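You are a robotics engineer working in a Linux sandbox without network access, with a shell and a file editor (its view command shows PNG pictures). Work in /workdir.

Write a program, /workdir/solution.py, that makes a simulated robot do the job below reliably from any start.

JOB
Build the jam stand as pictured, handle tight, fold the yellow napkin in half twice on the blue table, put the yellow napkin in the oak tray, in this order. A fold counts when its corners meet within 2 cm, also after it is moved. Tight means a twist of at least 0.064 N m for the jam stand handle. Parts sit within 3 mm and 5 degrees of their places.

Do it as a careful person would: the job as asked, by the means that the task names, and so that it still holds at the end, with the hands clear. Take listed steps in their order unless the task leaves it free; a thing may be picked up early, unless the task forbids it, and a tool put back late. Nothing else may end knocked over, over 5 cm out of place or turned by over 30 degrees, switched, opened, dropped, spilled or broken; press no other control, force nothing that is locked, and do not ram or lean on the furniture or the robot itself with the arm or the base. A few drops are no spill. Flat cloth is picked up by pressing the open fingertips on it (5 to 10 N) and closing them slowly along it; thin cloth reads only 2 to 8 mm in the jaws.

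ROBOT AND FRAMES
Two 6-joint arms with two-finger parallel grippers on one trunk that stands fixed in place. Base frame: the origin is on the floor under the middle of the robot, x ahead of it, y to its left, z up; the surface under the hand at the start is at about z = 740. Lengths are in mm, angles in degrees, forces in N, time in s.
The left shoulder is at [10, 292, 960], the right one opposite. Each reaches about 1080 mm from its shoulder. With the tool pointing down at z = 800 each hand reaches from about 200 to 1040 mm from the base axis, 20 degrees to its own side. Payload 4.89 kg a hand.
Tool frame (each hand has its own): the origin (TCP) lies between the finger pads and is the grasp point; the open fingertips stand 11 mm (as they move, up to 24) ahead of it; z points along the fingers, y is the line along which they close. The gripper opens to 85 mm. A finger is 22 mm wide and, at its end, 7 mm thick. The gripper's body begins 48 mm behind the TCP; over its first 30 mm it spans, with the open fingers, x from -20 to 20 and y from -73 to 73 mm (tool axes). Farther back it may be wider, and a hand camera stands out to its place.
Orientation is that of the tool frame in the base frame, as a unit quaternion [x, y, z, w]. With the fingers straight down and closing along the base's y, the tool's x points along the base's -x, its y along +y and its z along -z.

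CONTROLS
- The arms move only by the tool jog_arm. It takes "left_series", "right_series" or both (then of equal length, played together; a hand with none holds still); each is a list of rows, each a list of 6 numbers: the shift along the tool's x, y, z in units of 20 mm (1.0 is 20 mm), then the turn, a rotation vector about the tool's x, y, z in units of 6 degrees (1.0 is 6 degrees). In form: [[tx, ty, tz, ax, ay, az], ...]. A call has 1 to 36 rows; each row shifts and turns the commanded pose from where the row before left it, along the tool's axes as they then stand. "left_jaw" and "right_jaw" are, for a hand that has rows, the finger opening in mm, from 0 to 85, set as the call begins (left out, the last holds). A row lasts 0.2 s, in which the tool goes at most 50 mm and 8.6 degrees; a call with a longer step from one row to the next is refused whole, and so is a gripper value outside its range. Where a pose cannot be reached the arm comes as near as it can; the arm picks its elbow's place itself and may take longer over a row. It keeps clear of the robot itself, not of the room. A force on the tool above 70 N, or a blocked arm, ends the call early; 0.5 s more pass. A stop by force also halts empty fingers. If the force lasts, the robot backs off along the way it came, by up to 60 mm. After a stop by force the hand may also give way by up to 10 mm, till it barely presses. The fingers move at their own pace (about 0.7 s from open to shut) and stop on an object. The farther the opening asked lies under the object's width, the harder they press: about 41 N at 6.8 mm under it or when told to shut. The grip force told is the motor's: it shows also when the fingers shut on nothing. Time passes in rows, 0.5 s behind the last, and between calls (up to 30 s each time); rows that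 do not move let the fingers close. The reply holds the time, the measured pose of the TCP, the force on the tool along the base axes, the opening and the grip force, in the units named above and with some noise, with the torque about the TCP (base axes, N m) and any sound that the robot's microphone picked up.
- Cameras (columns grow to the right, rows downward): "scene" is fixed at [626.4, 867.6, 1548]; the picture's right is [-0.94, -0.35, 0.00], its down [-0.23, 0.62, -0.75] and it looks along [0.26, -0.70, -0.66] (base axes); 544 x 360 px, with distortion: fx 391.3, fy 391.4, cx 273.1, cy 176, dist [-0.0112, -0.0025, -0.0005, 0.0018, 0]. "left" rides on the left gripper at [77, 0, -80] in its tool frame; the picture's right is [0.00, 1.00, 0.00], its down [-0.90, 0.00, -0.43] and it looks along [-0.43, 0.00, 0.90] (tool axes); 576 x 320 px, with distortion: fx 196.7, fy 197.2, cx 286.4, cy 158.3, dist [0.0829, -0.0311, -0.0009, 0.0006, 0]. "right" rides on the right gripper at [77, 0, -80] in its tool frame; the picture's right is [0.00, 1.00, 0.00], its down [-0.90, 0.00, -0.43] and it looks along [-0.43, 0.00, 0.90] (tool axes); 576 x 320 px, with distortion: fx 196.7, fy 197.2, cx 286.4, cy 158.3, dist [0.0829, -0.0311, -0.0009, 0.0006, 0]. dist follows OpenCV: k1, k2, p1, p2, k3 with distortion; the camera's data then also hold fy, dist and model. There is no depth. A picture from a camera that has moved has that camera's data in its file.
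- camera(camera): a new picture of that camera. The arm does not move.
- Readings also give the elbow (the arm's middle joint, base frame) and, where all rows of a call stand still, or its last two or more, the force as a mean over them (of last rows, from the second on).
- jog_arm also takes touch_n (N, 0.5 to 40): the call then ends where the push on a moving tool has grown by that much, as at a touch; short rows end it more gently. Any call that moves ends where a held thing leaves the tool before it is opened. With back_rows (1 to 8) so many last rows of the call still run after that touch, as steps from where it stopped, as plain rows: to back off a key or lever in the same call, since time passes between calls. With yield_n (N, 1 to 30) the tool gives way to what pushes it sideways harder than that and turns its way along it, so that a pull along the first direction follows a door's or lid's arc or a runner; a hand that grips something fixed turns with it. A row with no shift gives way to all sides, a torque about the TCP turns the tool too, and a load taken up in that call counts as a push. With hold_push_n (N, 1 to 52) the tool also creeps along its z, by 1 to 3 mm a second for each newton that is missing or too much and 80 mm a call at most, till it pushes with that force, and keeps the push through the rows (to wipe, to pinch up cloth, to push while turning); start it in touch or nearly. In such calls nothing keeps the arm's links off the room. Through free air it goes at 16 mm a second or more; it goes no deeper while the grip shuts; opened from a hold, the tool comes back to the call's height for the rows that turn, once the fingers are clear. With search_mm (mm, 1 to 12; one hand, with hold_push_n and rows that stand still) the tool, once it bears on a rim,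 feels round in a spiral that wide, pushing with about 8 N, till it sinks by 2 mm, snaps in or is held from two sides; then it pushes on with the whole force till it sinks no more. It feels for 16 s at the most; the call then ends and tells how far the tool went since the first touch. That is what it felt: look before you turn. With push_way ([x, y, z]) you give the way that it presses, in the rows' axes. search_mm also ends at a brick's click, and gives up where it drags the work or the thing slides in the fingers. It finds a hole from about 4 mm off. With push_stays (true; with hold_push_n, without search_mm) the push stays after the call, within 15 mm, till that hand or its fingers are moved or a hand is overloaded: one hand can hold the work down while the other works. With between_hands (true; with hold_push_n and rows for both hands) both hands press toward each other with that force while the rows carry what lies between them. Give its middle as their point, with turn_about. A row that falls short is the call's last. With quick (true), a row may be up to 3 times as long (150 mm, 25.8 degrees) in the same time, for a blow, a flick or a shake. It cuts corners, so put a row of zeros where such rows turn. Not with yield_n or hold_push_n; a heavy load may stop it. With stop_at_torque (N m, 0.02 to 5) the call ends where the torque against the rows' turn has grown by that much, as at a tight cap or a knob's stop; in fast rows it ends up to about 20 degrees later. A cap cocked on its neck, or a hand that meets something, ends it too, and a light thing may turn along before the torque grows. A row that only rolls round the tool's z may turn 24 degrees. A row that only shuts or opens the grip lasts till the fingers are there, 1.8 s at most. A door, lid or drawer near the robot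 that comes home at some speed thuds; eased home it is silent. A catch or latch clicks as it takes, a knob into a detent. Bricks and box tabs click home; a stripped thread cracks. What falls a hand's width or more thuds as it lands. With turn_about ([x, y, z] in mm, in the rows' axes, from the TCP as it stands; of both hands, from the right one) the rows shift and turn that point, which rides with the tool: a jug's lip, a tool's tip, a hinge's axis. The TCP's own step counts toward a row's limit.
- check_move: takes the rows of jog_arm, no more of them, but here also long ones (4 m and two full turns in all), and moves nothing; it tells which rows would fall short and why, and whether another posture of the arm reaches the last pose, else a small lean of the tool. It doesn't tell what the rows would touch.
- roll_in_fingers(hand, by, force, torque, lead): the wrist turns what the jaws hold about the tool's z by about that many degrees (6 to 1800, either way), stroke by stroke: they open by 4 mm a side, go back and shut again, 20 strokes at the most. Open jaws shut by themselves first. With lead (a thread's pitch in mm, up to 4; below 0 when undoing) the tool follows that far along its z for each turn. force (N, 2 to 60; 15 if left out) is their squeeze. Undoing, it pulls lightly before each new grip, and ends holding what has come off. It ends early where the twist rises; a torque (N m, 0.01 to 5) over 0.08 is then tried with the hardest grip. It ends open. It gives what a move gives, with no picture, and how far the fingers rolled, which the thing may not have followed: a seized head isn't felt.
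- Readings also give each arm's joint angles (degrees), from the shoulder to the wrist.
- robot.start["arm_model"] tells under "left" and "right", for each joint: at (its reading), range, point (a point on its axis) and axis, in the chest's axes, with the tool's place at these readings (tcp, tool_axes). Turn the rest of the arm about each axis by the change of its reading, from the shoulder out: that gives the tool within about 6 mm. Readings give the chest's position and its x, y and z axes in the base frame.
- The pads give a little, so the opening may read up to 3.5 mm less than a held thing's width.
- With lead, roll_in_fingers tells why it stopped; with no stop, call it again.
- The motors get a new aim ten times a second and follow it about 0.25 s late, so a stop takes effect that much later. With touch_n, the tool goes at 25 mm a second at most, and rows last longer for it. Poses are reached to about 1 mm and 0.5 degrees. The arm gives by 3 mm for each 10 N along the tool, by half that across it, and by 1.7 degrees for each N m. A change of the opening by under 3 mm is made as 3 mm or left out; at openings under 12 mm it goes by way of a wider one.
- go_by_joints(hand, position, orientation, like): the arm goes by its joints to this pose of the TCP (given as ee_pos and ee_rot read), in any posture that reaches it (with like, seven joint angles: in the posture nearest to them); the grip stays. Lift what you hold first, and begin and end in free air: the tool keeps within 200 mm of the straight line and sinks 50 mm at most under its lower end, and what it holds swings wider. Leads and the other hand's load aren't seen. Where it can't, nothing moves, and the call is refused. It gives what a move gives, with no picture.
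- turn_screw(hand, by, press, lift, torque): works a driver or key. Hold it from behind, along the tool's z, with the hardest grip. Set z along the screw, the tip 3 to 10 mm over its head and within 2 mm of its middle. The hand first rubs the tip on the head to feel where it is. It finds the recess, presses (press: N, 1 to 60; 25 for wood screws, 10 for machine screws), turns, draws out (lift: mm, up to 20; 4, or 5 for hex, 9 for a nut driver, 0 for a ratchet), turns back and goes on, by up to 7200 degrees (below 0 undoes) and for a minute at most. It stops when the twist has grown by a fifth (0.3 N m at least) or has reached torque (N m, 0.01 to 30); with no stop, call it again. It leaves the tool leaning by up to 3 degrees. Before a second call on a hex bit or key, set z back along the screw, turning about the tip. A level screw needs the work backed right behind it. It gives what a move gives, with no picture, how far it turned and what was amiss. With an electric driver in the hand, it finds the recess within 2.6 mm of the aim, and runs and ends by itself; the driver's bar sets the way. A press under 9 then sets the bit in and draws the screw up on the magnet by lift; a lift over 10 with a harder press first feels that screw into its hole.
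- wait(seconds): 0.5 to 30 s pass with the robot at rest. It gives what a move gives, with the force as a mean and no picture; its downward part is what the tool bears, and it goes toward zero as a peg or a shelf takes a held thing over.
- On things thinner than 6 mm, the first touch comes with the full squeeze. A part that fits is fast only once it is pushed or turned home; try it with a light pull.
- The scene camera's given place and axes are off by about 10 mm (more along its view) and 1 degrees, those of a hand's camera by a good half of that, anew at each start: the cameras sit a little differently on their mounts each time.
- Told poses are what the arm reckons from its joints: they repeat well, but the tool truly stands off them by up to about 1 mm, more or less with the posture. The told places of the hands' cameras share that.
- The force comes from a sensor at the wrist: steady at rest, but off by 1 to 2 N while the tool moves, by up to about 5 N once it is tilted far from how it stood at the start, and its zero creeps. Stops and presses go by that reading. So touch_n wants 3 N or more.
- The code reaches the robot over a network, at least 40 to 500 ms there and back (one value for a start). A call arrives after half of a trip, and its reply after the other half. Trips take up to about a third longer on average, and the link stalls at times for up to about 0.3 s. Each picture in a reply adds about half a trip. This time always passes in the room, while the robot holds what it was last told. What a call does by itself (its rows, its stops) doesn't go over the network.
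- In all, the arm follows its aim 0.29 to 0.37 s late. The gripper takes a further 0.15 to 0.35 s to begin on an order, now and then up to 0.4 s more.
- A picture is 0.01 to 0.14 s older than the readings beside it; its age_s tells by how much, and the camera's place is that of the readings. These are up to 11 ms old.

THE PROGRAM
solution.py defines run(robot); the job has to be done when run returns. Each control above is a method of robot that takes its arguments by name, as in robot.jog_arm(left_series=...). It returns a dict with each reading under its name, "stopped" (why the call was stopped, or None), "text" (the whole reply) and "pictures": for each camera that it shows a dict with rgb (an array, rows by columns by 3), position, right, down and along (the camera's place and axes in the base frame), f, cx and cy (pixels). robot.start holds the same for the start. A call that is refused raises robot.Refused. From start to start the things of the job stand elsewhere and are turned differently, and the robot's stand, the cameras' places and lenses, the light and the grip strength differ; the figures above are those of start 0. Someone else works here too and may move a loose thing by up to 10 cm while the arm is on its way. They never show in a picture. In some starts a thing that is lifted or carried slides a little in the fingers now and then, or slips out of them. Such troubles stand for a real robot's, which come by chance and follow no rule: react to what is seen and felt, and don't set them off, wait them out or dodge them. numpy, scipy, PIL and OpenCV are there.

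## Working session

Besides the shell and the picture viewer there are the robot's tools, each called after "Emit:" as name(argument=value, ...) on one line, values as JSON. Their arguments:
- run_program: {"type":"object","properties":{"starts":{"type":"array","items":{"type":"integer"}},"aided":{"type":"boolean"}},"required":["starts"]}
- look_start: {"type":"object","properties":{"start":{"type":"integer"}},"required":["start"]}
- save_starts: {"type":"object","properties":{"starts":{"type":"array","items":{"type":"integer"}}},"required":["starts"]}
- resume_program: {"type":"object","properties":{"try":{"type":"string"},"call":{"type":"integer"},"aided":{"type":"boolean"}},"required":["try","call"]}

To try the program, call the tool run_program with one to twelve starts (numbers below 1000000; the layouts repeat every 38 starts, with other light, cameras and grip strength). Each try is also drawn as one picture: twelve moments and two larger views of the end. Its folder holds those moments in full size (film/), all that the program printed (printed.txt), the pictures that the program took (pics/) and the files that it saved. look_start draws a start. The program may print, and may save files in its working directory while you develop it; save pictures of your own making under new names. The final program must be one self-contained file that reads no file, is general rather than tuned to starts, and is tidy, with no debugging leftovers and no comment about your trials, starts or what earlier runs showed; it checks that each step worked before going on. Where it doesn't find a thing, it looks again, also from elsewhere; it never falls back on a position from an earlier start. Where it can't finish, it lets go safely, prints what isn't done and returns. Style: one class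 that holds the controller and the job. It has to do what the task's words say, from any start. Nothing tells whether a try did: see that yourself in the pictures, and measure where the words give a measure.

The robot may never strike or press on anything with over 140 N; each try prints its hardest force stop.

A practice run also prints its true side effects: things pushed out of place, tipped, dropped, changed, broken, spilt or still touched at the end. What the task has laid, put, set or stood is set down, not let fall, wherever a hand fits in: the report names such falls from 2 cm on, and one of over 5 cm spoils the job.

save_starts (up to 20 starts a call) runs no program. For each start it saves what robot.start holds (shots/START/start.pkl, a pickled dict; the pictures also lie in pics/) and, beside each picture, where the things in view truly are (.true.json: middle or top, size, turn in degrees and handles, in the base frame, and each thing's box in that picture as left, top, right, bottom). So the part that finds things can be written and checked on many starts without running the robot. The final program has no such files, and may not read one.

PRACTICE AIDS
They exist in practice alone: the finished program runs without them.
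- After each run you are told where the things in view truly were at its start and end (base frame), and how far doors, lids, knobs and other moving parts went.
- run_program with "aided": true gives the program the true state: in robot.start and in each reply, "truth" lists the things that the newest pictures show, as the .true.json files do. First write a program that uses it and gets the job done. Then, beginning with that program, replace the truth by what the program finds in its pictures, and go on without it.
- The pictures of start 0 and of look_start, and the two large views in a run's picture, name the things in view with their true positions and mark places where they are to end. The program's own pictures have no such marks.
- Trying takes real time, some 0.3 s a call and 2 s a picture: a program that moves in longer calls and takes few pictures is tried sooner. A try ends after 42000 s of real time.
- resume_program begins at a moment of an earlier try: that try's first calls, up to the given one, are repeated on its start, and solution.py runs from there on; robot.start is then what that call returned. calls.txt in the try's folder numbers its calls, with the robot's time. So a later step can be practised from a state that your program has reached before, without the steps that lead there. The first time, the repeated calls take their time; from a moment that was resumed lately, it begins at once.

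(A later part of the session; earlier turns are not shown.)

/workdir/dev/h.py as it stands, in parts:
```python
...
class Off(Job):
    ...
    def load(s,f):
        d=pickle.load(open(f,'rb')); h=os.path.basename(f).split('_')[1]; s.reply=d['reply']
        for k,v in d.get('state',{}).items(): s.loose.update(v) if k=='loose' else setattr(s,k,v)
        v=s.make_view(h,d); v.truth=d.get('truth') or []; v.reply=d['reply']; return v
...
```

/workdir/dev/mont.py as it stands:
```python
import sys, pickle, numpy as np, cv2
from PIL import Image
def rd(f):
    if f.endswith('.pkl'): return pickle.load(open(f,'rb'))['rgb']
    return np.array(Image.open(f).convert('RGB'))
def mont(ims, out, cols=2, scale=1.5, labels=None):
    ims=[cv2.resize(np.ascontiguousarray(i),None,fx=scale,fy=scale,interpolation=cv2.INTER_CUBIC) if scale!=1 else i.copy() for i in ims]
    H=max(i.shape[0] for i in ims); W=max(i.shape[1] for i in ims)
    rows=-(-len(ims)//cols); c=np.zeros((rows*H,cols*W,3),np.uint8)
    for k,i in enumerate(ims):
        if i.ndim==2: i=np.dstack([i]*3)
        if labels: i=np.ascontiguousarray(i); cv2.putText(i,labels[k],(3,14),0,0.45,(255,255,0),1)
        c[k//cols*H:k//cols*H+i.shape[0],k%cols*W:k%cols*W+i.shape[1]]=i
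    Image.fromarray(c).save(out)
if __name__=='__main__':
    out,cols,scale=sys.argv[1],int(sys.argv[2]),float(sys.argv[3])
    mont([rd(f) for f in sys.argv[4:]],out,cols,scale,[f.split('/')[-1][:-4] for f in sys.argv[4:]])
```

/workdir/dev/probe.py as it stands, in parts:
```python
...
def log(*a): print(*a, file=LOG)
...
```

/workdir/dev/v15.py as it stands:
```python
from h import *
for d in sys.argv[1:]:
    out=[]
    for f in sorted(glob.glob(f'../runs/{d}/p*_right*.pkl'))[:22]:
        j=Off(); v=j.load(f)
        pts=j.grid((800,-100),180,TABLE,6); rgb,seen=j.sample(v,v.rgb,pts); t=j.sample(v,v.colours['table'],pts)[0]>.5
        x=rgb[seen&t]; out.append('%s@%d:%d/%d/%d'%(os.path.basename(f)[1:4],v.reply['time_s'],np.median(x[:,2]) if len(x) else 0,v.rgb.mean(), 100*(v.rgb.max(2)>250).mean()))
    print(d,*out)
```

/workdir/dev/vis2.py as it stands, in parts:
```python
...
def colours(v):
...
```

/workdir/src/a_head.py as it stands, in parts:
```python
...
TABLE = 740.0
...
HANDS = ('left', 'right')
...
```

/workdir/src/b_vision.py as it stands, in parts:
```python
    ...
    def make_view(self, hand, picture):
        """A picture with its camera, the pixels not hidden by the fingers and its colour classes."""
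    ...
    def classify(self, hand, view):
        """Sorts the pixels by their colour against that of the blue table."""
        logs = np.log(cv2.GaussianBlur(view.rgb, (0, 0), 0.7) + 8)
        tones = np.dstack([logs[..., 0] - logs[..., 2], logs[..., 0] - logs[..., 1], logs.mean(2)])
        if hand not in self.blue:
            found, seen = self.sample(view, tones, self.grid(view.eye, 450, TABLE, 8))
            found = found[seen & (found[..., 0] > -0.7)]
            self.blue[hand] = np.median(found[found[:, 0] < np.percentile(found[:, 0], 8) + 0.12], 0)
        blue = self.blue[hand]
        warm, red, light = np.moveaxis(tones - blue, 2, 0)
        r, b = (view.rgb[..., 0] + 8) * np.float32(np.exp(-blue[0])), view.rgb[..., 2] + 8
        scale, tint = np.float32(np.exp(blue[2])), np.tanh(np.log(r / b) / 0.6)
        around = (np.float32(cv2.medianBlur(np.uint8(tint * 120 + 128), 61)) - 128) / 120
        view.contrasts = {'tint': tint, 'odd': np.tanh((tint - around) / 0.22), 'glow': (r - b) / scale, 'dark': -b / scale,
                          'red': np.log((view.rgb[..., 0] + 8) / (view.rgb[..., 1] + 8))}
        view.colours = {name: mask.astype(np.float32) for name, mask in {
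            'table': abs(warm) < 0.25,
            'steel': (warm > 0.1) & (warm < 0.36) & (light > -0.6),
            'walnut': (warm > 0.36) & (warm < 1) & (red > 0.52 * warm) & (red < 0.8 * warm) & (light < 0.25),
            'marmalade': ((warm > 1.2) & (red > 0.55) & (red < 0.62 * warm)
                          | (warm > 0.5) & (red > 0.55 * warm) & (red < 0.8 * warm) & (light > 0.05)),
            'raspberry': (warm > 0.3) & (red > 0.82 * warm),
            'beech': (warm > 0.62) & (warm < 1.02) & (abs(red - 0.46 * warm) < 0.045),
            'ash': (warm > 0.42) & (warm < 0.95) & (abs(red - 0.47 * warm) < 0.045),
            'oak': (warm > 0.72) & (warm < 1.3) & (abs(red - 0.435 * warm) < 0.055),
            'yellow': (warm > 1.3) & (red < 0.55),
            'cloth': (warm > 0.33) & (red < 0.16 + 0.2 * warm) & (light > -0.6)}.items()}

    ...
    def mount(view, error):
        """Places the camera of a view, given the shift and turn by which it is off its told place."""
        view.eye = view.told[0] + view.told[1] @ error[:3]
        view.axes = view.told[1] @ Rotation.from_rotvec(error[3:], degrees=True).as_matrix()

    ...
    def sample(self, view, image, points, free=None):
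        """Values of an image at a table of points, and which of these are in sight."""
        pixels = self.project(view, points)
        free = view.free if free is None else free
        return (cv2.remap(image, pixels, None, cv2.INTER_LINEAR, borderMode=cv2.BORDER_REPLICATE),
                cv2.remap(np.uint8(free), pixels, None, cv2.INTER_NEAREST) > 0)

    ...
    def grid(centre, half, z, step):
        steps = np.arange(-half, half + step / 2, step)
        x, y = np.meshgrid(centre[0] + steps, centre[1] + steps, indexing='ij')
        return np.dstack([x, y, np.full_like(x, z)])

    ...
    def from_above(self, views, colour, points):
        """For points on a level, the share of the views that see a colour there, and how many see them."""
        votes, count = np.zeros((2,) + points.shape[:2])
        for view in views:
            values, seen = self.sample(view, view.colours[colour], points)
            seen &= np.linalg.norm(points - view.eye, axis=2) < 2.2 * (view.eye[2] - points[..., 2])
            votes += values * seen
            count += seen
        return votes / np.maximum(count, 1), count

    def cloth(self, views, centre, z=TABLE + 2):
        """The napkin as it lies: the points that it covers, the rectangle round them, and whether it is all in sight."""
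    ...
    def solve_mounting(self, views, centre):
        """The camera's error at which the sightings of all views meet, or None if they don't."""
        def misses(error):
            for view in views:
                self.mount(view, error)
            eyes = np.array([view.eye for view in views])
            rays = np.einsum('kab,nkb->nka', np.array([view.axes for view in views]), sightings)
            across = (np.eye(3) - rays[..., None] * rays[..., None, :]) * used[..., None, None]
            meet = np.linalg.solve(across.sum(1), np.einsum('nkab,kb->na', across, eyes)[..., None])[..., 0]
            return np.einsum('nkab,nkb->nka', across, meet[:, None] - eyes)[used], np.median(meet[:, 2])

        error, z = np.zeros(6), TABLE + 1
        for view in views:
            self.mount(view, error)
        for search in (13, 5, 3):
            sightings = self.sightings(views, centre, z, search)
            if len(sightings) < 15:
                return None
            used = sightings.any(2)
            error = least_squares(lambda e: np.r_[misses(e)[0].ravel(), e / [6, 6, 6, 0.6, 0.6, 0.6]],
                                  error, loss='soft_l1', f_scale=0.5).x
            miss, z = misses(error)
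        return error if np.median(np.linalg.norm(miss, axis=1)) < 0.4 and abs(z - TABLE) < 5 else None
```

Emit:
run_program(starts=[18,37,111,1], aided=true)

```text
start 18: the program ran to its end; ended at 65 s after 42 calls; force stops 0; side effects: none; picture: runs/025_start18/film.png
truly, at the start (base frame, mm): jam stand base middle [676.0, -293.0, 755.0], turned -97.0 degrees; marmalade pot middle [790.0, -244.0, 770.0], turned -105.0 degrees; jam pot lid middle [883.0, -211.0, 754.0], turned -63.0 degrees; raspberry jam pot middle [783.0, -337.0, 770.0], turned -78.0 degrees; jam pot lid middle [874.0, -348.0, 754.0], turned -112.0 degrees; jam spoon middle [866.0, -447.0, 804.0], turned -115.0 degrees; jam spoon middle [914.0, -469.0, 804.0], turned -115.0 degrees; jam stand handle middle [1001.0, -264.0, 751.0], turned -170.0 degrees; yellow napkin middle [835.0, 25.0, 741.0], its own corners [[637.0, 177.0, 741.0], [679.0, -172.0, 741.0], [1034.0, -129.0, 741.0], [991.0, 221.0, 741.0]], 99% lying open; blue table top [960.0, 20.0, 740.0], turned -90.0 degrees; napkin tray top [861.0, 430.0, 745.0], turned -93.0 degrees; spoon block middle [890.0, -458.0, 751.0], turned -115.0 degrees
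truly, at the end (base frame, mm): jam stand base middle [676.0, -293.0, 755.0], turned -97.0 degrees; marmalade pot middle [790.0, -244.0, 770.0], turned -105.0 degrees; jam pot lid middle [883.0, -211.0, 754.0], turned -63.0 degrees; raspberry jam pot middle [783.0, -337.0, 770.0], turned -78.0 degrees; jam pot lid middle [874.0, -348.0, 754.0], turned -112.0 degrees; jam spoon middle [866.0, -447.0, 804.0], turned -115.0 degrees; jam spoon middle [914.0, -469.0, 804.0], turned -115.0 degrees; jam stand handle middle [1001.0, -264.0, 751.0], turned -170.0 degrees; yellow napkin middle [835.0, 25.0, 741.0], its own corners [[637.0, 177.0, 741.0], [679.0, -172.0, 741.0], [1034.0, -129.0, 741.0], [991.0, 221.0, 741.0]], 99% lying open; blue table top [960.0, 20.0, 740.0], turned -90.0 degrees; napkin tray top [861.0, 430.0, 745.0], turned -93.0 degrees; oak tray middle [861.0, 430.0, 757.0], turned -93.0 degrees; leaflet middle [1177.0, 174.0, 873.0], turned -84.0 degrees; spoon block middle [890.0, -458.0, 751.0], turned -115.0 degrees

start 37: the program ran to its end; ended at 66 s after 42 calls; force stops 0; side effects: none; picture: runs/025_start37/film.png
truly, at the start (base frame, mm): jam stand base middle [703.0, -277.0, 755.0], turned -94.0 degrees; marmalade pot middle [821.0, -201.0, 770.0], turned -101.0 degrees; jam pot lid middle [880.0, -280.0, 754.0], turned -90.0 degrees; raspberry jam pot middle [806.0, -314.0, 770.0], turned -84.0 degrees; jam pot lid middle [897.0, -394.0, 754.0], turned -96.0 degrees; jam spoon middle [745.0, -425.0, 804.0], turned -93.0 degrees; jam spoon middle [797.0, -428.0, 804.0], turned -93.0 degrees; jam stand handle middle [989.0, -311.0, 751.0], turned 168.0 degrees; yellow napkin middle [835.0, 25.0, 741.0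], its own corners [[637.0, 177.0, 741.0], [679.0, -172.0, 741.0], [1034.0, -129.0, 741.0], [991.0, 221.0, 741.0]], 99% lying open; blue table top [960.0, 20.0, 740.0], turned -90.0 degrees; napkin tray top [825.0, 438.0, 745.0], turned -109.0 degrees; oak tray middle [825.0, 438.0, 757.0], turned -109.0 degrees
truly, at the end (base frame, mm): jam stand base middle [703.0, -277.0, 755.0], turned -94.0 degrees; marmalade pot middle [821.0, -201.0, 770.0], turned -101.0 degrees; jam pot lid middle [880.0, -280.0, 754.0], turned -90.0 degrees; raspberry jam pot middle [806.0, -314.0, 770.0], turned -84.0 degrees; jam pot lid middle [897.0, -394.0, 754.0], turned -96.0 degrees; jam spoon middle [745.0, -425.0, 804.0], turned -93.0 degrees; jam spoon middle [797.0, -428.0, 804.0], turned -93.0 degrees; jam stand handle middle [989.0, -311.0, 751.0], turned 168.0 degrees; yellow napkin middle [835.0, 25.0, 741.0], its own corners [[637.0, 177.0, 741.0], [679.0, -172.0, 741.0], [1034.0, -129.0, 741.0], [991.0, 221.0, 741.0]], 99% lying open; blue table top [960.0, 20.0, 740.0], turned -90.0 degrees; napkin tray top [825.0, 438.0, 745.0], turned -109.0 degrees; oak tray middle [825.0, 438.0, 757.0], turned -109.0 degrees; spoon block middle [771.0, -426.0, 751.0], turned -93.0 degrees; leaflet middle [1170.0, 53.0, 873.0], turned -96.0 degrees

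start 111: the program ran to its end; ended at 66 s after 42 calls; force stops 0; side effects: none; picture: runs/025_start111/film.png
truly, at the start (base frame, mm): jam stand base middle [688.0, -279.0, 755.0], turned -98.0 degrees; marmalade pot middle [835.0, -202.0, 770.0], turned -91.0 degrees; jam pot lid middle [878.0, -296.0, 754.0], turned -91.0 degrees; raspberry jam pot middle [796.0, -336.0, 770.0], turned -104.0 degrees; jam pot lid middle [947.0, -411.0, 754.0], turned -97.0 degrees; jam spoon middle [823.0, -434.0, 804.0], turned -93.0 degrees; jam spoon middle [875.0, -436.0, 804.0], turned -93.0 degrees; jam stand handle middle [963.0, -286.0, 751.0], turned -157.0 degrees; yellow napkin middle [835.0, 25.0, 741.0], its own corners [[637.0, 177.0, 741.0], [679.0, -172.0, 741.0], [1034.0, -129.0, 741.0], [991.0, 221.0, 741.0]], 99% lying open; blue table top [960.0, 20.0, 740.0], turned -90.0 degrees; napkin tray top [784.0, 410.0, 745.0], turned -97.0 degrees
truly, at the end (base frame, mm): jam stand base middle [688.0, -279.0, 755.0], turned -98.0 degrees; marmalade pot middle [835.0, -202.0, 770.0], turned -91.0 degrees; jam pot lid middle [878.0, -296.0, 754.0], turned -91.0 degrees; raspberry jam pot middle [796.0, -336.0, 770.0], turned -104.0 degrees; jam pot lid middle [947.0, -411.0, 754.0], turned -97.0 degrees; jam spoon middle [823.0, -434.0, 804.0], turned -93.0 degrees; jam spoon middle [875.0, -436.0, 804.0], turned -93.0 degrees; jam stand handle middle [963.0, -286.0, 751.0], turned -157.0 degrees; yellow napkin middle [835.0, 25.0, 741.0], its own corners [[637.0, 177.0, 741.0], [679.0, -172.0, 741.0], [1034.0, -129.0, 741.0], [991.0, 221.0, 741.0]], 99% lying open; blue table top [960.0, 20.0, 740.0], turned -90.0 degrees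; napkin tray top [784.0, 410.0, 745.0], turned -97.0 degrees; oak tray middle [784.0, 410.0, 757.0], turned -97.0 degrees; leaflet middle [1140.0, 98.0, 873.0], turned -90.0 degrees; spoon block middle [849.0, -435.0, 751.0], turned -93.0 degrees

start 1: the program ran to its end; ended at 67 s after 42 calls; force stops 0; side effects: none; picture: runs/025_start1/film.png
truly, at the start (base frame, mm): jam stand base middle [704.0, -285.0, 755.0], turned -93.0 degrees; marmalade pot middle [822.0, -205.0, 770.0], turned -96.0 degrees; jam pot lid middle [928.0, -221.0, 754.0], turned -99.0 degrees; raspberry jam pot middle [800.0, -281.0, 770.0], turned -88.0 degrees; jam pot lid middle [888.0, -361.0, 754.0], turned -81.0 degrees; jam spoon middle [851.0, -464.0, 804.0], turned -98.0 degrees; jam spoon middle [903.0, -471.0, 804.0], turned -98.0 degrees; jam stand handle middle [1040.0, -272.0, 751.0], turned -144.0 degrees; yellow napkin middle [835.0, 25.0, 741.0], its own corners [[637.0, 177.0, 741.0], [679.0, -172.0, 741.0], [1034.0, -129.0, 741.0], [991.0, 221.0, 741.0]], 99% lying open; blue table top [960.0, 20.0, 740.0], turned -90.0 degrees; napkin tray top [812.0, 425.0, 745.0], turned -91.0 degrees
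truly, at the end (base frame, mm): jam stand base middle [704.0, -285.0, 755.0], turned -93.0 degrees; marmalade pot middle [822.0, -205.0, 770.0], turned -96.0 degrees; jam pot lid middle [928.0, -221.0, 754.0], turned -99.0 degrees; raspberry jam pot middle [800.0, -281.0, 770.0], turned -88.0 degrees; jam pot lid middle [888.0, -361.0, 754.0], turned -81.0 degrees; jam spoon middle [851.0, -464.0, 804.0], turned -98.0 degrees; jam spoon middle [903.0, -471.0, 804.0], turned -98.0 degrees; jam stand handle middle [1040.0, -272.0, 751.0], turned -144.0 degrees; yellow napkin middle [835.0, 25.0, 741.0], its own corners [[637.0, 177.0, 741.0], [679.0, -172.0, 741.0], [1034.0, -129.0, 741.0], [991.0, 221.0, 741.0]], 99% lying open; blue table top [960.0, 20.0, 740.0], turned -90.0 degrees; napkin tray top [812.0, 425.0, 745.0], turned -91.0 degrees; oak tray middle [812.0, 425.0, 757.0], turned -91.0 degrees; leaflet middle [1154.0, 121.0, 873.0], turned -89.0 degrees; spoon block middle [877.0, -468.0, 751.0], turned -98.0 degrees
```

```bash
cd /workdir/dev; python v15.py 024_start18 024_start37 024_start111 024_start1; ls ../runs/024_start111 | tr '\n' ' '; python mont.py ../view/a.png 3 1.05 ../runs/024_start111/p0{02,06,17,21,25,38,39}*.pkl ../runs/024_start37/p0{17,39}*.pkl
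```

```text
024_start18
024_start37
024_start111
024_start1ls: cannot access '../runs/024_start111': No such file or directory
Traceback (most recent call last):
  File "/workdir/dev/mont.py", line 17, in <module>
    mont([rd(f) for f in sys.argv[4:]],out,cols,scale,[f.split('/')[-1][:-4] for f in sys.argv[4:]])
          ~~^^^
  File "/workdir/dev/mont.py", line 4, in rd
    if f.endswith('.pkl'): return pickle.load(open(f,'rb'))['rgb']
                                              ~~~~^^^^^^^^
FileNotFoundError: [Errno 2] No such file or directory: '../runs/024_start111/p002*.pkl'
```

```bash
cd /workdir/dev; ls -d ../runs/024*; python v15.py 025_start18 025_start37 025_start111 025_start1; ls ../runs/025_start111 | tr '\n' ' '
```

```text
025_start18 002@2:240/198/55 004@4:238/194/53 006@7:250/197/64 008@9:247/197/58 010@13:253/201/68 012@16:252/207/71 014@19:246/198/56 015@19:251/204/62 017@31:252/207/66 019@33:247/193/50 021@35:224/185/39 023@37:236/200/59 025@40:242/179/39 041@64:247/186/45
025_start37 002@4:184/157/0 004@6:179/151/1 006@9:229/160/6 008@11:184/155/13 010@15:217/160/7 012@18:252/166/11 014@21:191/161/4 015@21:175/148/0 017@32:201/162/6 019@34:210/161/11 021@37:198/163/14 023@39:185/163/5 025@41:166/143/0 041@65:189/149/13
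025_start111 002@4:248/191/54 004@6:254/195/61 006@9:254/192/57 008@11:227/178/46 010@14:254/190/54 012@18:254/189/61 014@21:249/189/52 015@21:242/185/48 017@32:254/198/55 019@34:253/178/36 021@37:221/177/33 023@38:224/188/47 025@41:254/167/36 041@65:253/176/42
025_start1 002@4:187/150/0 004@6:167/141/0 006@9:218/141/0 008@11:158/124/0 010@15:193/137/0 012@18:222/143/0 014@21:173/139/0 015@21:183/147/0 017@33:211/148/0 019@35:195/142/0 021@37:164/128/0 023@39:176/145/0 025@42:0/128/0 041@66:184/130/0
calls.txt film film.png log.txt p002_right_.pkl p004_right_.pkl p006_right_.pkl p008_right_.pkl p010_right_.pkl p012_right_.pkl p014_right_.pkl p015_right_.pkl p017_right_.pkl p019_right_.pkl p021_right_.pkl p023_right_.pkl p025_right_.pkl p027_left_.pkl p029_left_.pkl p031_left_.pkl p033_left_.pkl p035_left_.pkl p037_left_.pkl p040_left_.pkl p041_right_.pkl pics printed.txt solution.py ls: cannot access '../runs/024*': No such file or directory
```

```bash
cd /workdir/dev; python mont.py ../view/a.png 3 1.05 ../runs/025_start111/p0{02,06,17,21,25,40,41}*.pkl ../runs/025_start18/p0{17,41}*.pkl
```

```text
(no output)
```

View /workdir/view/a.png

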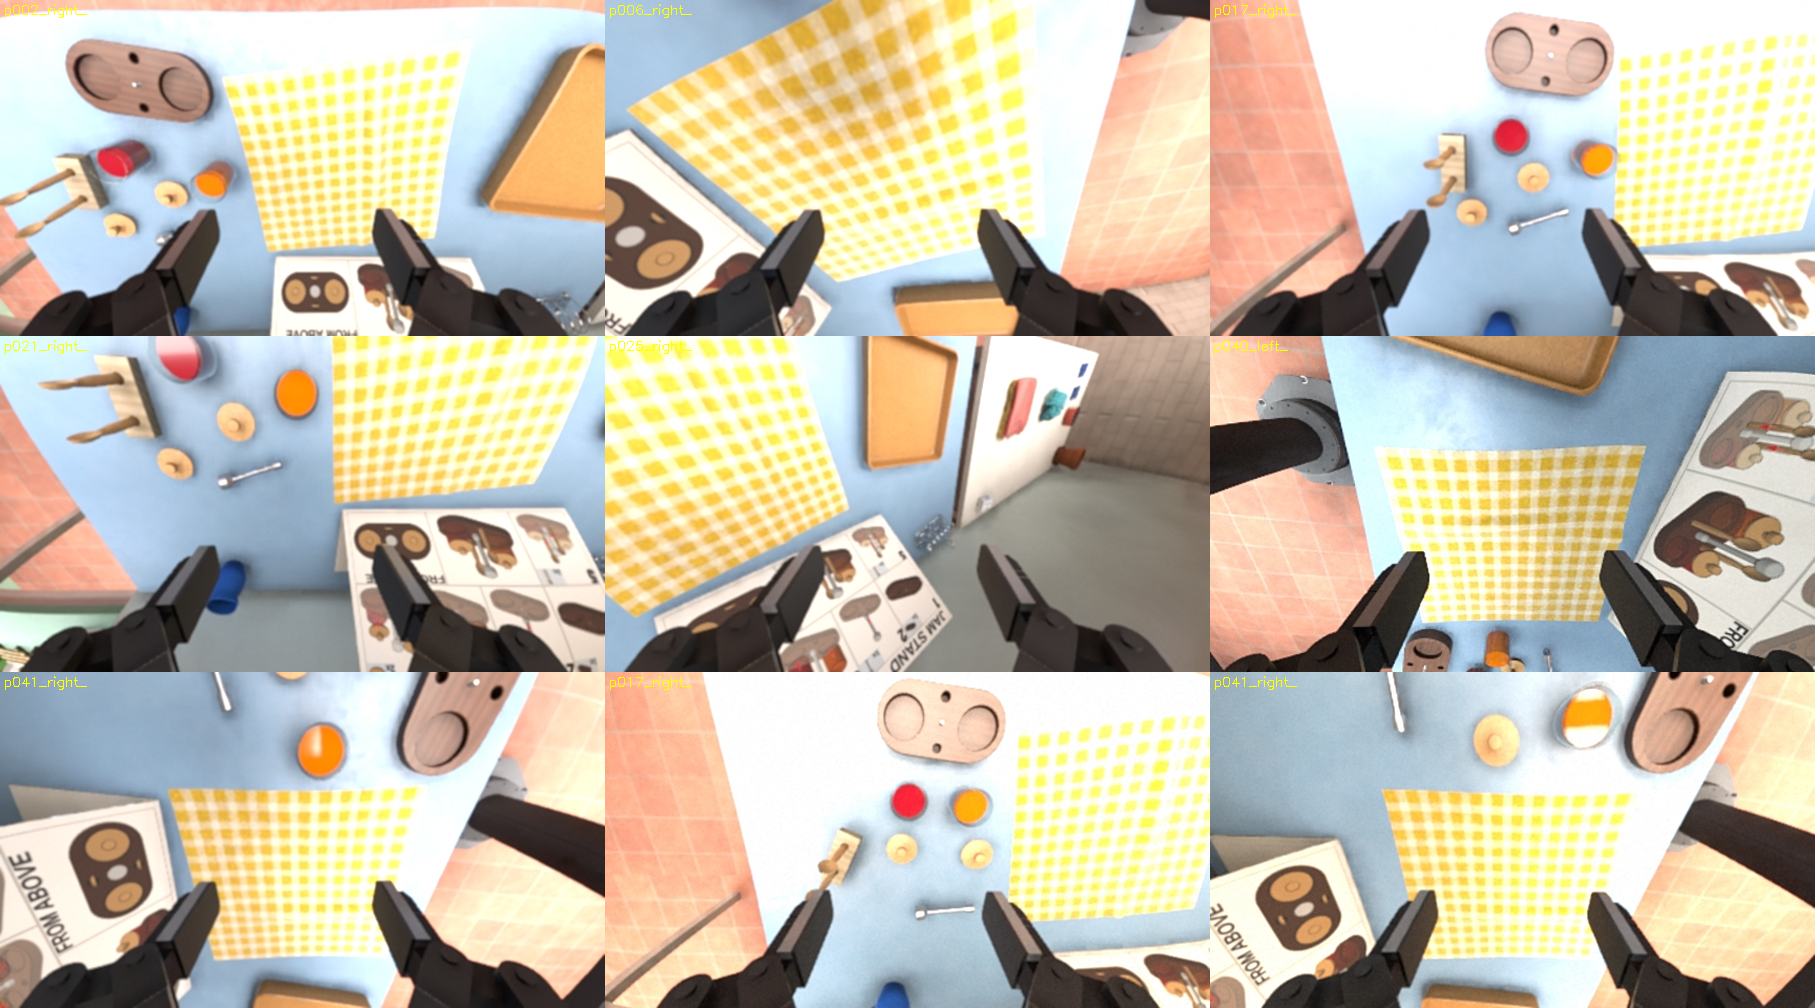

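```bash
cd /workdir; python - <<'EOF'
f='src/b_vision.py'; s=open(f).read()
old=s[s.index("        logs = np.log(cv2.GaussianBlur"):s.index("        blue = self.blue[hand]")]
new='''        smooth = cv2.GaussianBlur(view.rgb, (0, 0), 0.7)
        logs, clipped = np.log(smooth + 8), smooth > 248
        tones = np.dstack([logs[..., 0] - logs[..., 2], logs[..., 0] - logs[..., 1], logs.mean(2)])
        view.blank = clipped[..., 0] & clipped[..., 2]
        if hand not in self.blue:
            found, seen = self.sample(view, tones, self.grid(view.eye, 450, TABLE, 8), view.free & ~clipped[..., 2])
            found = found[seen & (found[..., 0] > -0.7)]
            self.blue[hand] = np.median(found[found[:, 0] < np.percentile(found[:, 0], 8) + 0.12], 0)
'''
s=s.replace(old,new)
s=s.replace('''            values, seen = self.sample(view, view.colours[colour], points)
            seen &= np.linalg''','''            values, seen = self.sample(view, view.colours[colour], points, view.free & ~view.blank)
            seen &= np.linalg''')
s=s.replace('''        error, z = np.zeros(6), TABLE + 1
        for view in views:
            self.mount(view, error)
        for search in (13, 5, 3):''','''        def dissent(error):
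            for view in views:
                self.mount(view, error)
            share, count = self.from_above(views, 'cloth', self.grid(centre, 260, z, 6))
            return (share * (1 - share) * count).sum()

        z, tilts = TABLE + 1, np.arange(-3.75, 4, 0.75)
        error = min((np.array([0, 0, 0, a, b, 0]) for a in tilts for b in tilts), key=dissent)
        dissent(error)
        for search in (13, 5, 3):''')
open(f,'w').write(s)
EOF
cd dev; cat > v16.py <<'EOF'
from h import *
import time
M={}
for d in sorted(glob.glob('../runs/025_*')+glob.glob('../runs/021_*')+glob.glob('../runs/023_*')):
  for h in HANDS:
    fs=sorted(glob.glob(f'{d}/p*_{h}_calibrate*.pkl') or glob.glob(f'{d}/p*_{h}_.pkl'))[:6]
    if len(fs)<6: continue
    j=Off(); vs=[]
    for f in fs:
        p=pickle.load(open(f,'rb')); j.reply=p['reply']; vs.append(j.make_view(h,p))
    n=j.cloth(vs[:1],(830,0)); t=time.process_time()
    e=j.solve_mounting(vs,n.centre if n else np.array([835,24,742.])); t=time.process_time()-t
    m=j.cloth(vs,(830,0)); M[d[8:],h]=(e,j.blue[h])
    print(d[8:],h[0],j.blue[h],n and n.centre[:2].round(),e,m and (m.centre[:2].round(1),m.size.round()),round(t,1))
pickle.dump(M,open('mounts.pkl','wb'))
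EOF
python v16.py
```

```text
021_start53 l [-0.17 -0.12  4.92] [841.  24.] [-1.29 -4.43 -9.55  0.18  0.28  0.48] (array([834.4,  24.3]), array([355., 346.])) 2.3
021_start53 r [-0.13 -0.1   5.03] [835.  30.] [-7.69 -1.09  5.93 -0.19  0.35 -0.32] (array([834.9,  24.3]), array([357., 347.])) 2.3
021_start54 r [-0.17 -0.11  5.02] [835.  20.] [-0.42  0.29  3.87 -0.15  0.66 -0.68] (array([835.2,  25. ]), array([357., 347.])) 2.4
021_start55 l [-0.2  -0.14  4.92] [827.  27.] [ 0.86  2.85 -7.33 -0.25 -0.03 -0.57] (array([832.4,  27. ]), array([354., 345.])) 2.1
021_start55 r [-0.17 -0.11  4.99] [838.  24.] [ 1.08 -5.35  3.78 -0.39 -0.08 -0.03] (array([834.8,  23.5]), array([357., 347.])) 2.3
021_start56 r [-0.21 -0.13  5.19] [818.  15.] [ 4.88 10.36  5.3  -0.58  0.39  0.32] (array([834.6,  23.9]), array([357., 346.])) 2.5
021_start57 l [-0.33 -0.2   5.07] [837.  22.] [-2.18  0.05  5.23 -0.07  0.57  0.78] (array([836.7,  25.2]), array([357., 347.])) 2.3
021_start57 r [-0.19 -0.13  4.98] [843.  28.] [-1.39 -3.19  6.91  0.5  -0.16 -0.37] (array([833.9,  23.9]), array([357., 347.])) 2.1
021_start58 r [-0.28 -0.15  4.98] [820.  20.] [ 2.83  8.35  5.93 -0.61  0.23 -0.68] (array([834.5,  24.9]), array([357., 347.])) 2.0
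021_start59 l [-0.35 -0.19  5.17] [834.  25.] [ 2.46 -2.17 -5.5  -0.29 -0.35  0.38] (array([833.9,  25.2]), array([356., 346.])) 2.2
021_start59 r [-0.31 -0.18  5.15] [830.  28.] [-1.36  2.33 -2.57 -0.47 -0.51 -0.21] (array([836.5,  23.8]), array([357., 347.])) 2.1
021_start60 l [-0.21 -0.13  5.06] [832.  27.] [-2.86  0.41 -7.04 -0.24 -0.    0.07] (array([834. ,  24.5]), array([355., 345.])) 2.1
021_start60 r [-0.25 -0.16  5.09] [829.  25.] [-0.9   5.17 -2.81 -0.21 -0.24 -0.14] (array([836.8,  24.2]), array([358., 348.])) 2.0
021_start61 r [-0.1  -0.08  5.06] [830.  34.] [-5.31 -1.89  0.14 -0.49 -0.75  0.26] (array([833.2,  23.3]), array([354., 345.])) 1.8
021_start62 l [-0.33 -0.21  4.96] [836.  21.] [-1.48  2.31 -5.59  0.45  0.8  -0.47] (array([834.9,  25.6]), array([356., 346.])) 1.8
021_start62 r [-0.36 -0.23  4.95] [832.  18.] [ 1.07  1.27  2.64 -0.15  0.4   0.15] (array([835.1,  22.5]), array([357., 347.])) 2.1
021_start77 l [-0.31 -0.18  4.99] [841.  23.] [-3.85 -4.51 13.01  0.16  0.46  0.14] (array([834.4,  24.7]), array([356., 346.])) 2.2
021_start77 r [-0.3  -0.19  4.97] [833.  13.] [ 2.95  2.98 -3.19  0.19  0.8   0.47] (array([835.1,  24. ]), array([357., 347.])) 2.2
021_start78 l [-0.1  -0.07  5.22] [828.  27.] [-4.44 -0.97 -3.96 -0.67  0.41 -0.5 ] (array([833.4,  25.4]), array([354., 344.])) 2.3
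021_start78 r [-0.19 -0.13  5.17] [838.  18.] [  1.12  -2.11 -12.49  -0.02   0.15  -0.11] (array([836.1,  23.7]), array([356., 346.])) 2.5
023_start12 l [-0.21 -0.15  5.07] [829.  22.] [-2.66  2.73  0.88 -0.35  0.39  0.03] (array([835.2,  23.7]), array([356., 346.])) 1.9
023_start12 r [-0.1  -0.06  4.83] [831.  28.] [-5.23 -0.74 13.38 -0.48  0.43  0.08] (array([834.4,  23.9]), array([356., 346.])) 1.7
023_start13 l [-0.29 -0.16  5.2 ] [842.  28.] [-5.86 -3.4   5.3   0.14  0.11 -0.64] (array([836.4,  23.8]), array([356., 347.])) 1.7
023_start13 r [-0.37 -0.21  5.14] [835.  14.] [ 3.61 -0.44 -6.38 -0.19  0.52 -0.27] (array([835.7,  24.3]), array([357., 348.])) 2.5
023_start14 l [-0.2  -0.13  4.96] [826.  23.] [ 3.1   0.77  7.64 -0.88 -0.55 -0.47] (array([834.6,  22.9]), array([356., 346.])) 2.4
023_start14 r [-0.22 -0.13  5.22] [839.  26.] [-0.5  -4.71  9.65 -0.08 -0.02 -0.07] (array([834.2,  23.5]), array([355., 346.])) 1.7
023_start15 l [-0.26 -0.14  4.92] [834.  18.] [ 0.93  1.21 -3.52  0.08  0.61  0.14] (array([834.9,  23.4]), array([358., 347.])) 1.9
023_start15 r [-0.35 -0.19  4.95] [833.  21.] [-0.52  2.86  0.18  0.07  0.33  0.23] (array([835.9,  24. ]), array([358., 348.])) 2.3
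023_start16 l [-0.17 -0.12  4.89] [837.  26.] [-2.29 -0.55  2.5  -0.02 -0.05 -0.2 ] (array([836.7,  24.4]), array([357., 347.])) 2.3
023_start16 r [-0.17 -0.12  5.  ] [838.  11.] [ 7.52  1.78 -6.4   0.43  0.49 -0.49] (array([835.7,  23.9]), array([358., 348.])) 2.4
023_start17 l [-0.27 -0.18  4.95] [832.  24.] [-1.22  3.23  2.02  0.11  0.27 -0.35] (array([834.4,  24.9]), array([357., 347.])) 1.7
023_start17 r [-0.27 -0.18  4.94] [835.  28.] [-0.22  1.96  0.65  0.29 -0.43  0.16] (array([835.9,  24.3]), array([358., 347.])) 1.9
023_start19 l [-0.25 -0.15  5.  ] [830.  27.] [-4.66  5.85  1.88  0.3   0.22 -0.42] (array([833.9,  24.8]), array([356., 346.])) 1.7
023_start19 r [-0.29 -0.18  4.8 ] [832.  28.] [-2.53 -1.63 12.26 -0.69  0.   -0.39] (array([835.4,  23.2]), array([358., 348.])) 2.1
023_start20 l [-0.25 -0.18  5.1 ] [837.  20.] [ 3.98  0.74  1.25  0.17  0.05 -0.53] (array([836.2,  24.8]), array([356., 345.])) 2.3
023_start20 r [-0.25 -0.16  5.06] [829.  19.] [ 2.89  7.56 12.51  0.32  0.47  0.13] (array([834.4,  24.5]), array([356., 346.])) 1.9
023_start21 l [-0.36 -0.21  5.08] [833.  24.] [-0.36  2.84 -4.8   0.09  0.13 -0.39] (array([835.2,  24.2]), array([357., 347.])) 1.9
023_start21 r [-0.32 -0.2   5.09] [834.  22.] [ 2.68 -0.09  3.89 -0.25  0.06 -0.42] (array([835.1,  25. ]), array([356., 346.])) 2.1
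023_start22 l [-0.25 -0.16  5.  ] [837.  18.] [ 3.25  1.73  2.37  0.29  0.47 -0.12] (array([836.1,  25.3]), array([357., 347.])) 2.2
023_start22 r [-0.25 -0.14  5.11] [839.  15.] [ 7.64 -3.   -2.46  0.17  0.08  0.62] (array([834.9,  24.5]), array([355., 346.])) 2.2
023_start23 l [-0.2  -0.14  5.06] [830.  32.] [-3.03  2.24 -7.41 -0.3  -0.46 -0.36] (array([834.9,  24. ]), array([357., 346.])) 2.2
023_start23 r [-0.17 -0.12  4.96] [825.  19.] [ 3.91  2.88 -3.14 -0.65 -0.09  0.45] (array([835. ,  24.2]), array([357., 347.])) 2.2
025_start1 l [-0.32 -0.18  5.16] [834.  24.] [ 0.26 -0.66  4.08 -0.2   0.1   0.23] (array([834.6,  25.8]), array([356., 346.])) 2.2
025_start1 r [-0.33 -0.18  5.16] [835.  15.] [ 0.91  2.07 -2.71  0.19  0.77  0.03] (array([834.8,  23.1]), array([356., 346.])) 2.2
025_start111 l [-0.31 -0.18  5.26] [833.  22.] [-2.07 -0.77 12.15 -0.57  0.33  0.23] (array([836.5,  25.2]), array([356., 346.])) 2.1
025_start111 r [-0.24 -0.13  5.36] [839.  18.] [3.02 0.54 0.41 0.04 0.05 0.36] (array([837.6,  23.5]), array([351., 345.])) 2.1
025_start18 l [-0.21 -0.13  5.23] [830.  21.] [-2.07  6.3   2.67  0.3   0.55 -0.18] (array([834.8,  24.1]), array([354., 345.])) 1.9
025_start18 r [-0.16 -0.1   5.36] [845.  20.] [-2.33 -6.34 -2.57 -0.33  0.53 -0.59] (array([843.4,  21.9]), array([339., 338.])) 1.7
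025_start37 l [-0.28 -0.19  5.13] [831.  22.] [ 3.64  2.97 -0.2  -0.2  -0.08 -0.23] (array([836.5,  25.1]), array([356., 346.])) 2.0
025_start37 r [-0.27 -0.17  5.19] [834.  22.] [-6.18 -4.81 -5.47 -0.67  0.6  -0.09] (array([834.4,  22.5]), array([356., 346.])) 2.3
```

```bash
cd /workdir; ls; ls src dev; wc -l src/*
```

```text
__pycache__
dev
pics
runs
shots
solution.py
src
start0
view
dev:
base.py
build.sh
col.py
crop.py
dry.py
dry2.py
e1.py
e10.py
e11.py
e12.py
e2.py
e3.py
e4.py
e5.py
e6.py
e7.py
e8.py
e9.py
fix.pkl
h.py
jam6.py
kin.py
mont.py
mounts.pkl
nap10.py
nap11.py
nap12.py
nap6.py
nap7.py
nap8.py
nap9.py
pokes.py
probe.py
r.sh
reach.py
res.sh
sheet.py
show.sh
v1.py
v10.py
v11.py
v12.py
v13.py
v14.py
v15.py
v16.py
v2.py
v3.py
v4.py
v5.py
v6.py
v7.py
v8.py
v9.py
vars.py
vis.py
vis2.py
which.py
x1.py
x2.py
x3.py
x4.py
xs.sh
xs2.sh
xs3.sh

src:
a_head.py
b_vision.py
c_move.py
d_find.py
e_stand.py
f_napkin.py
g_run.py
z_end.py
  154 src/a_head.py
  267 src/b_vision.py
  166 src/c_move.py
  109 src/d_find.py
  313 src/e_stand.py
  165 src/f_napkin.py
   13 src/g_run.py
    3 src/z_end.py
 1190 total
```

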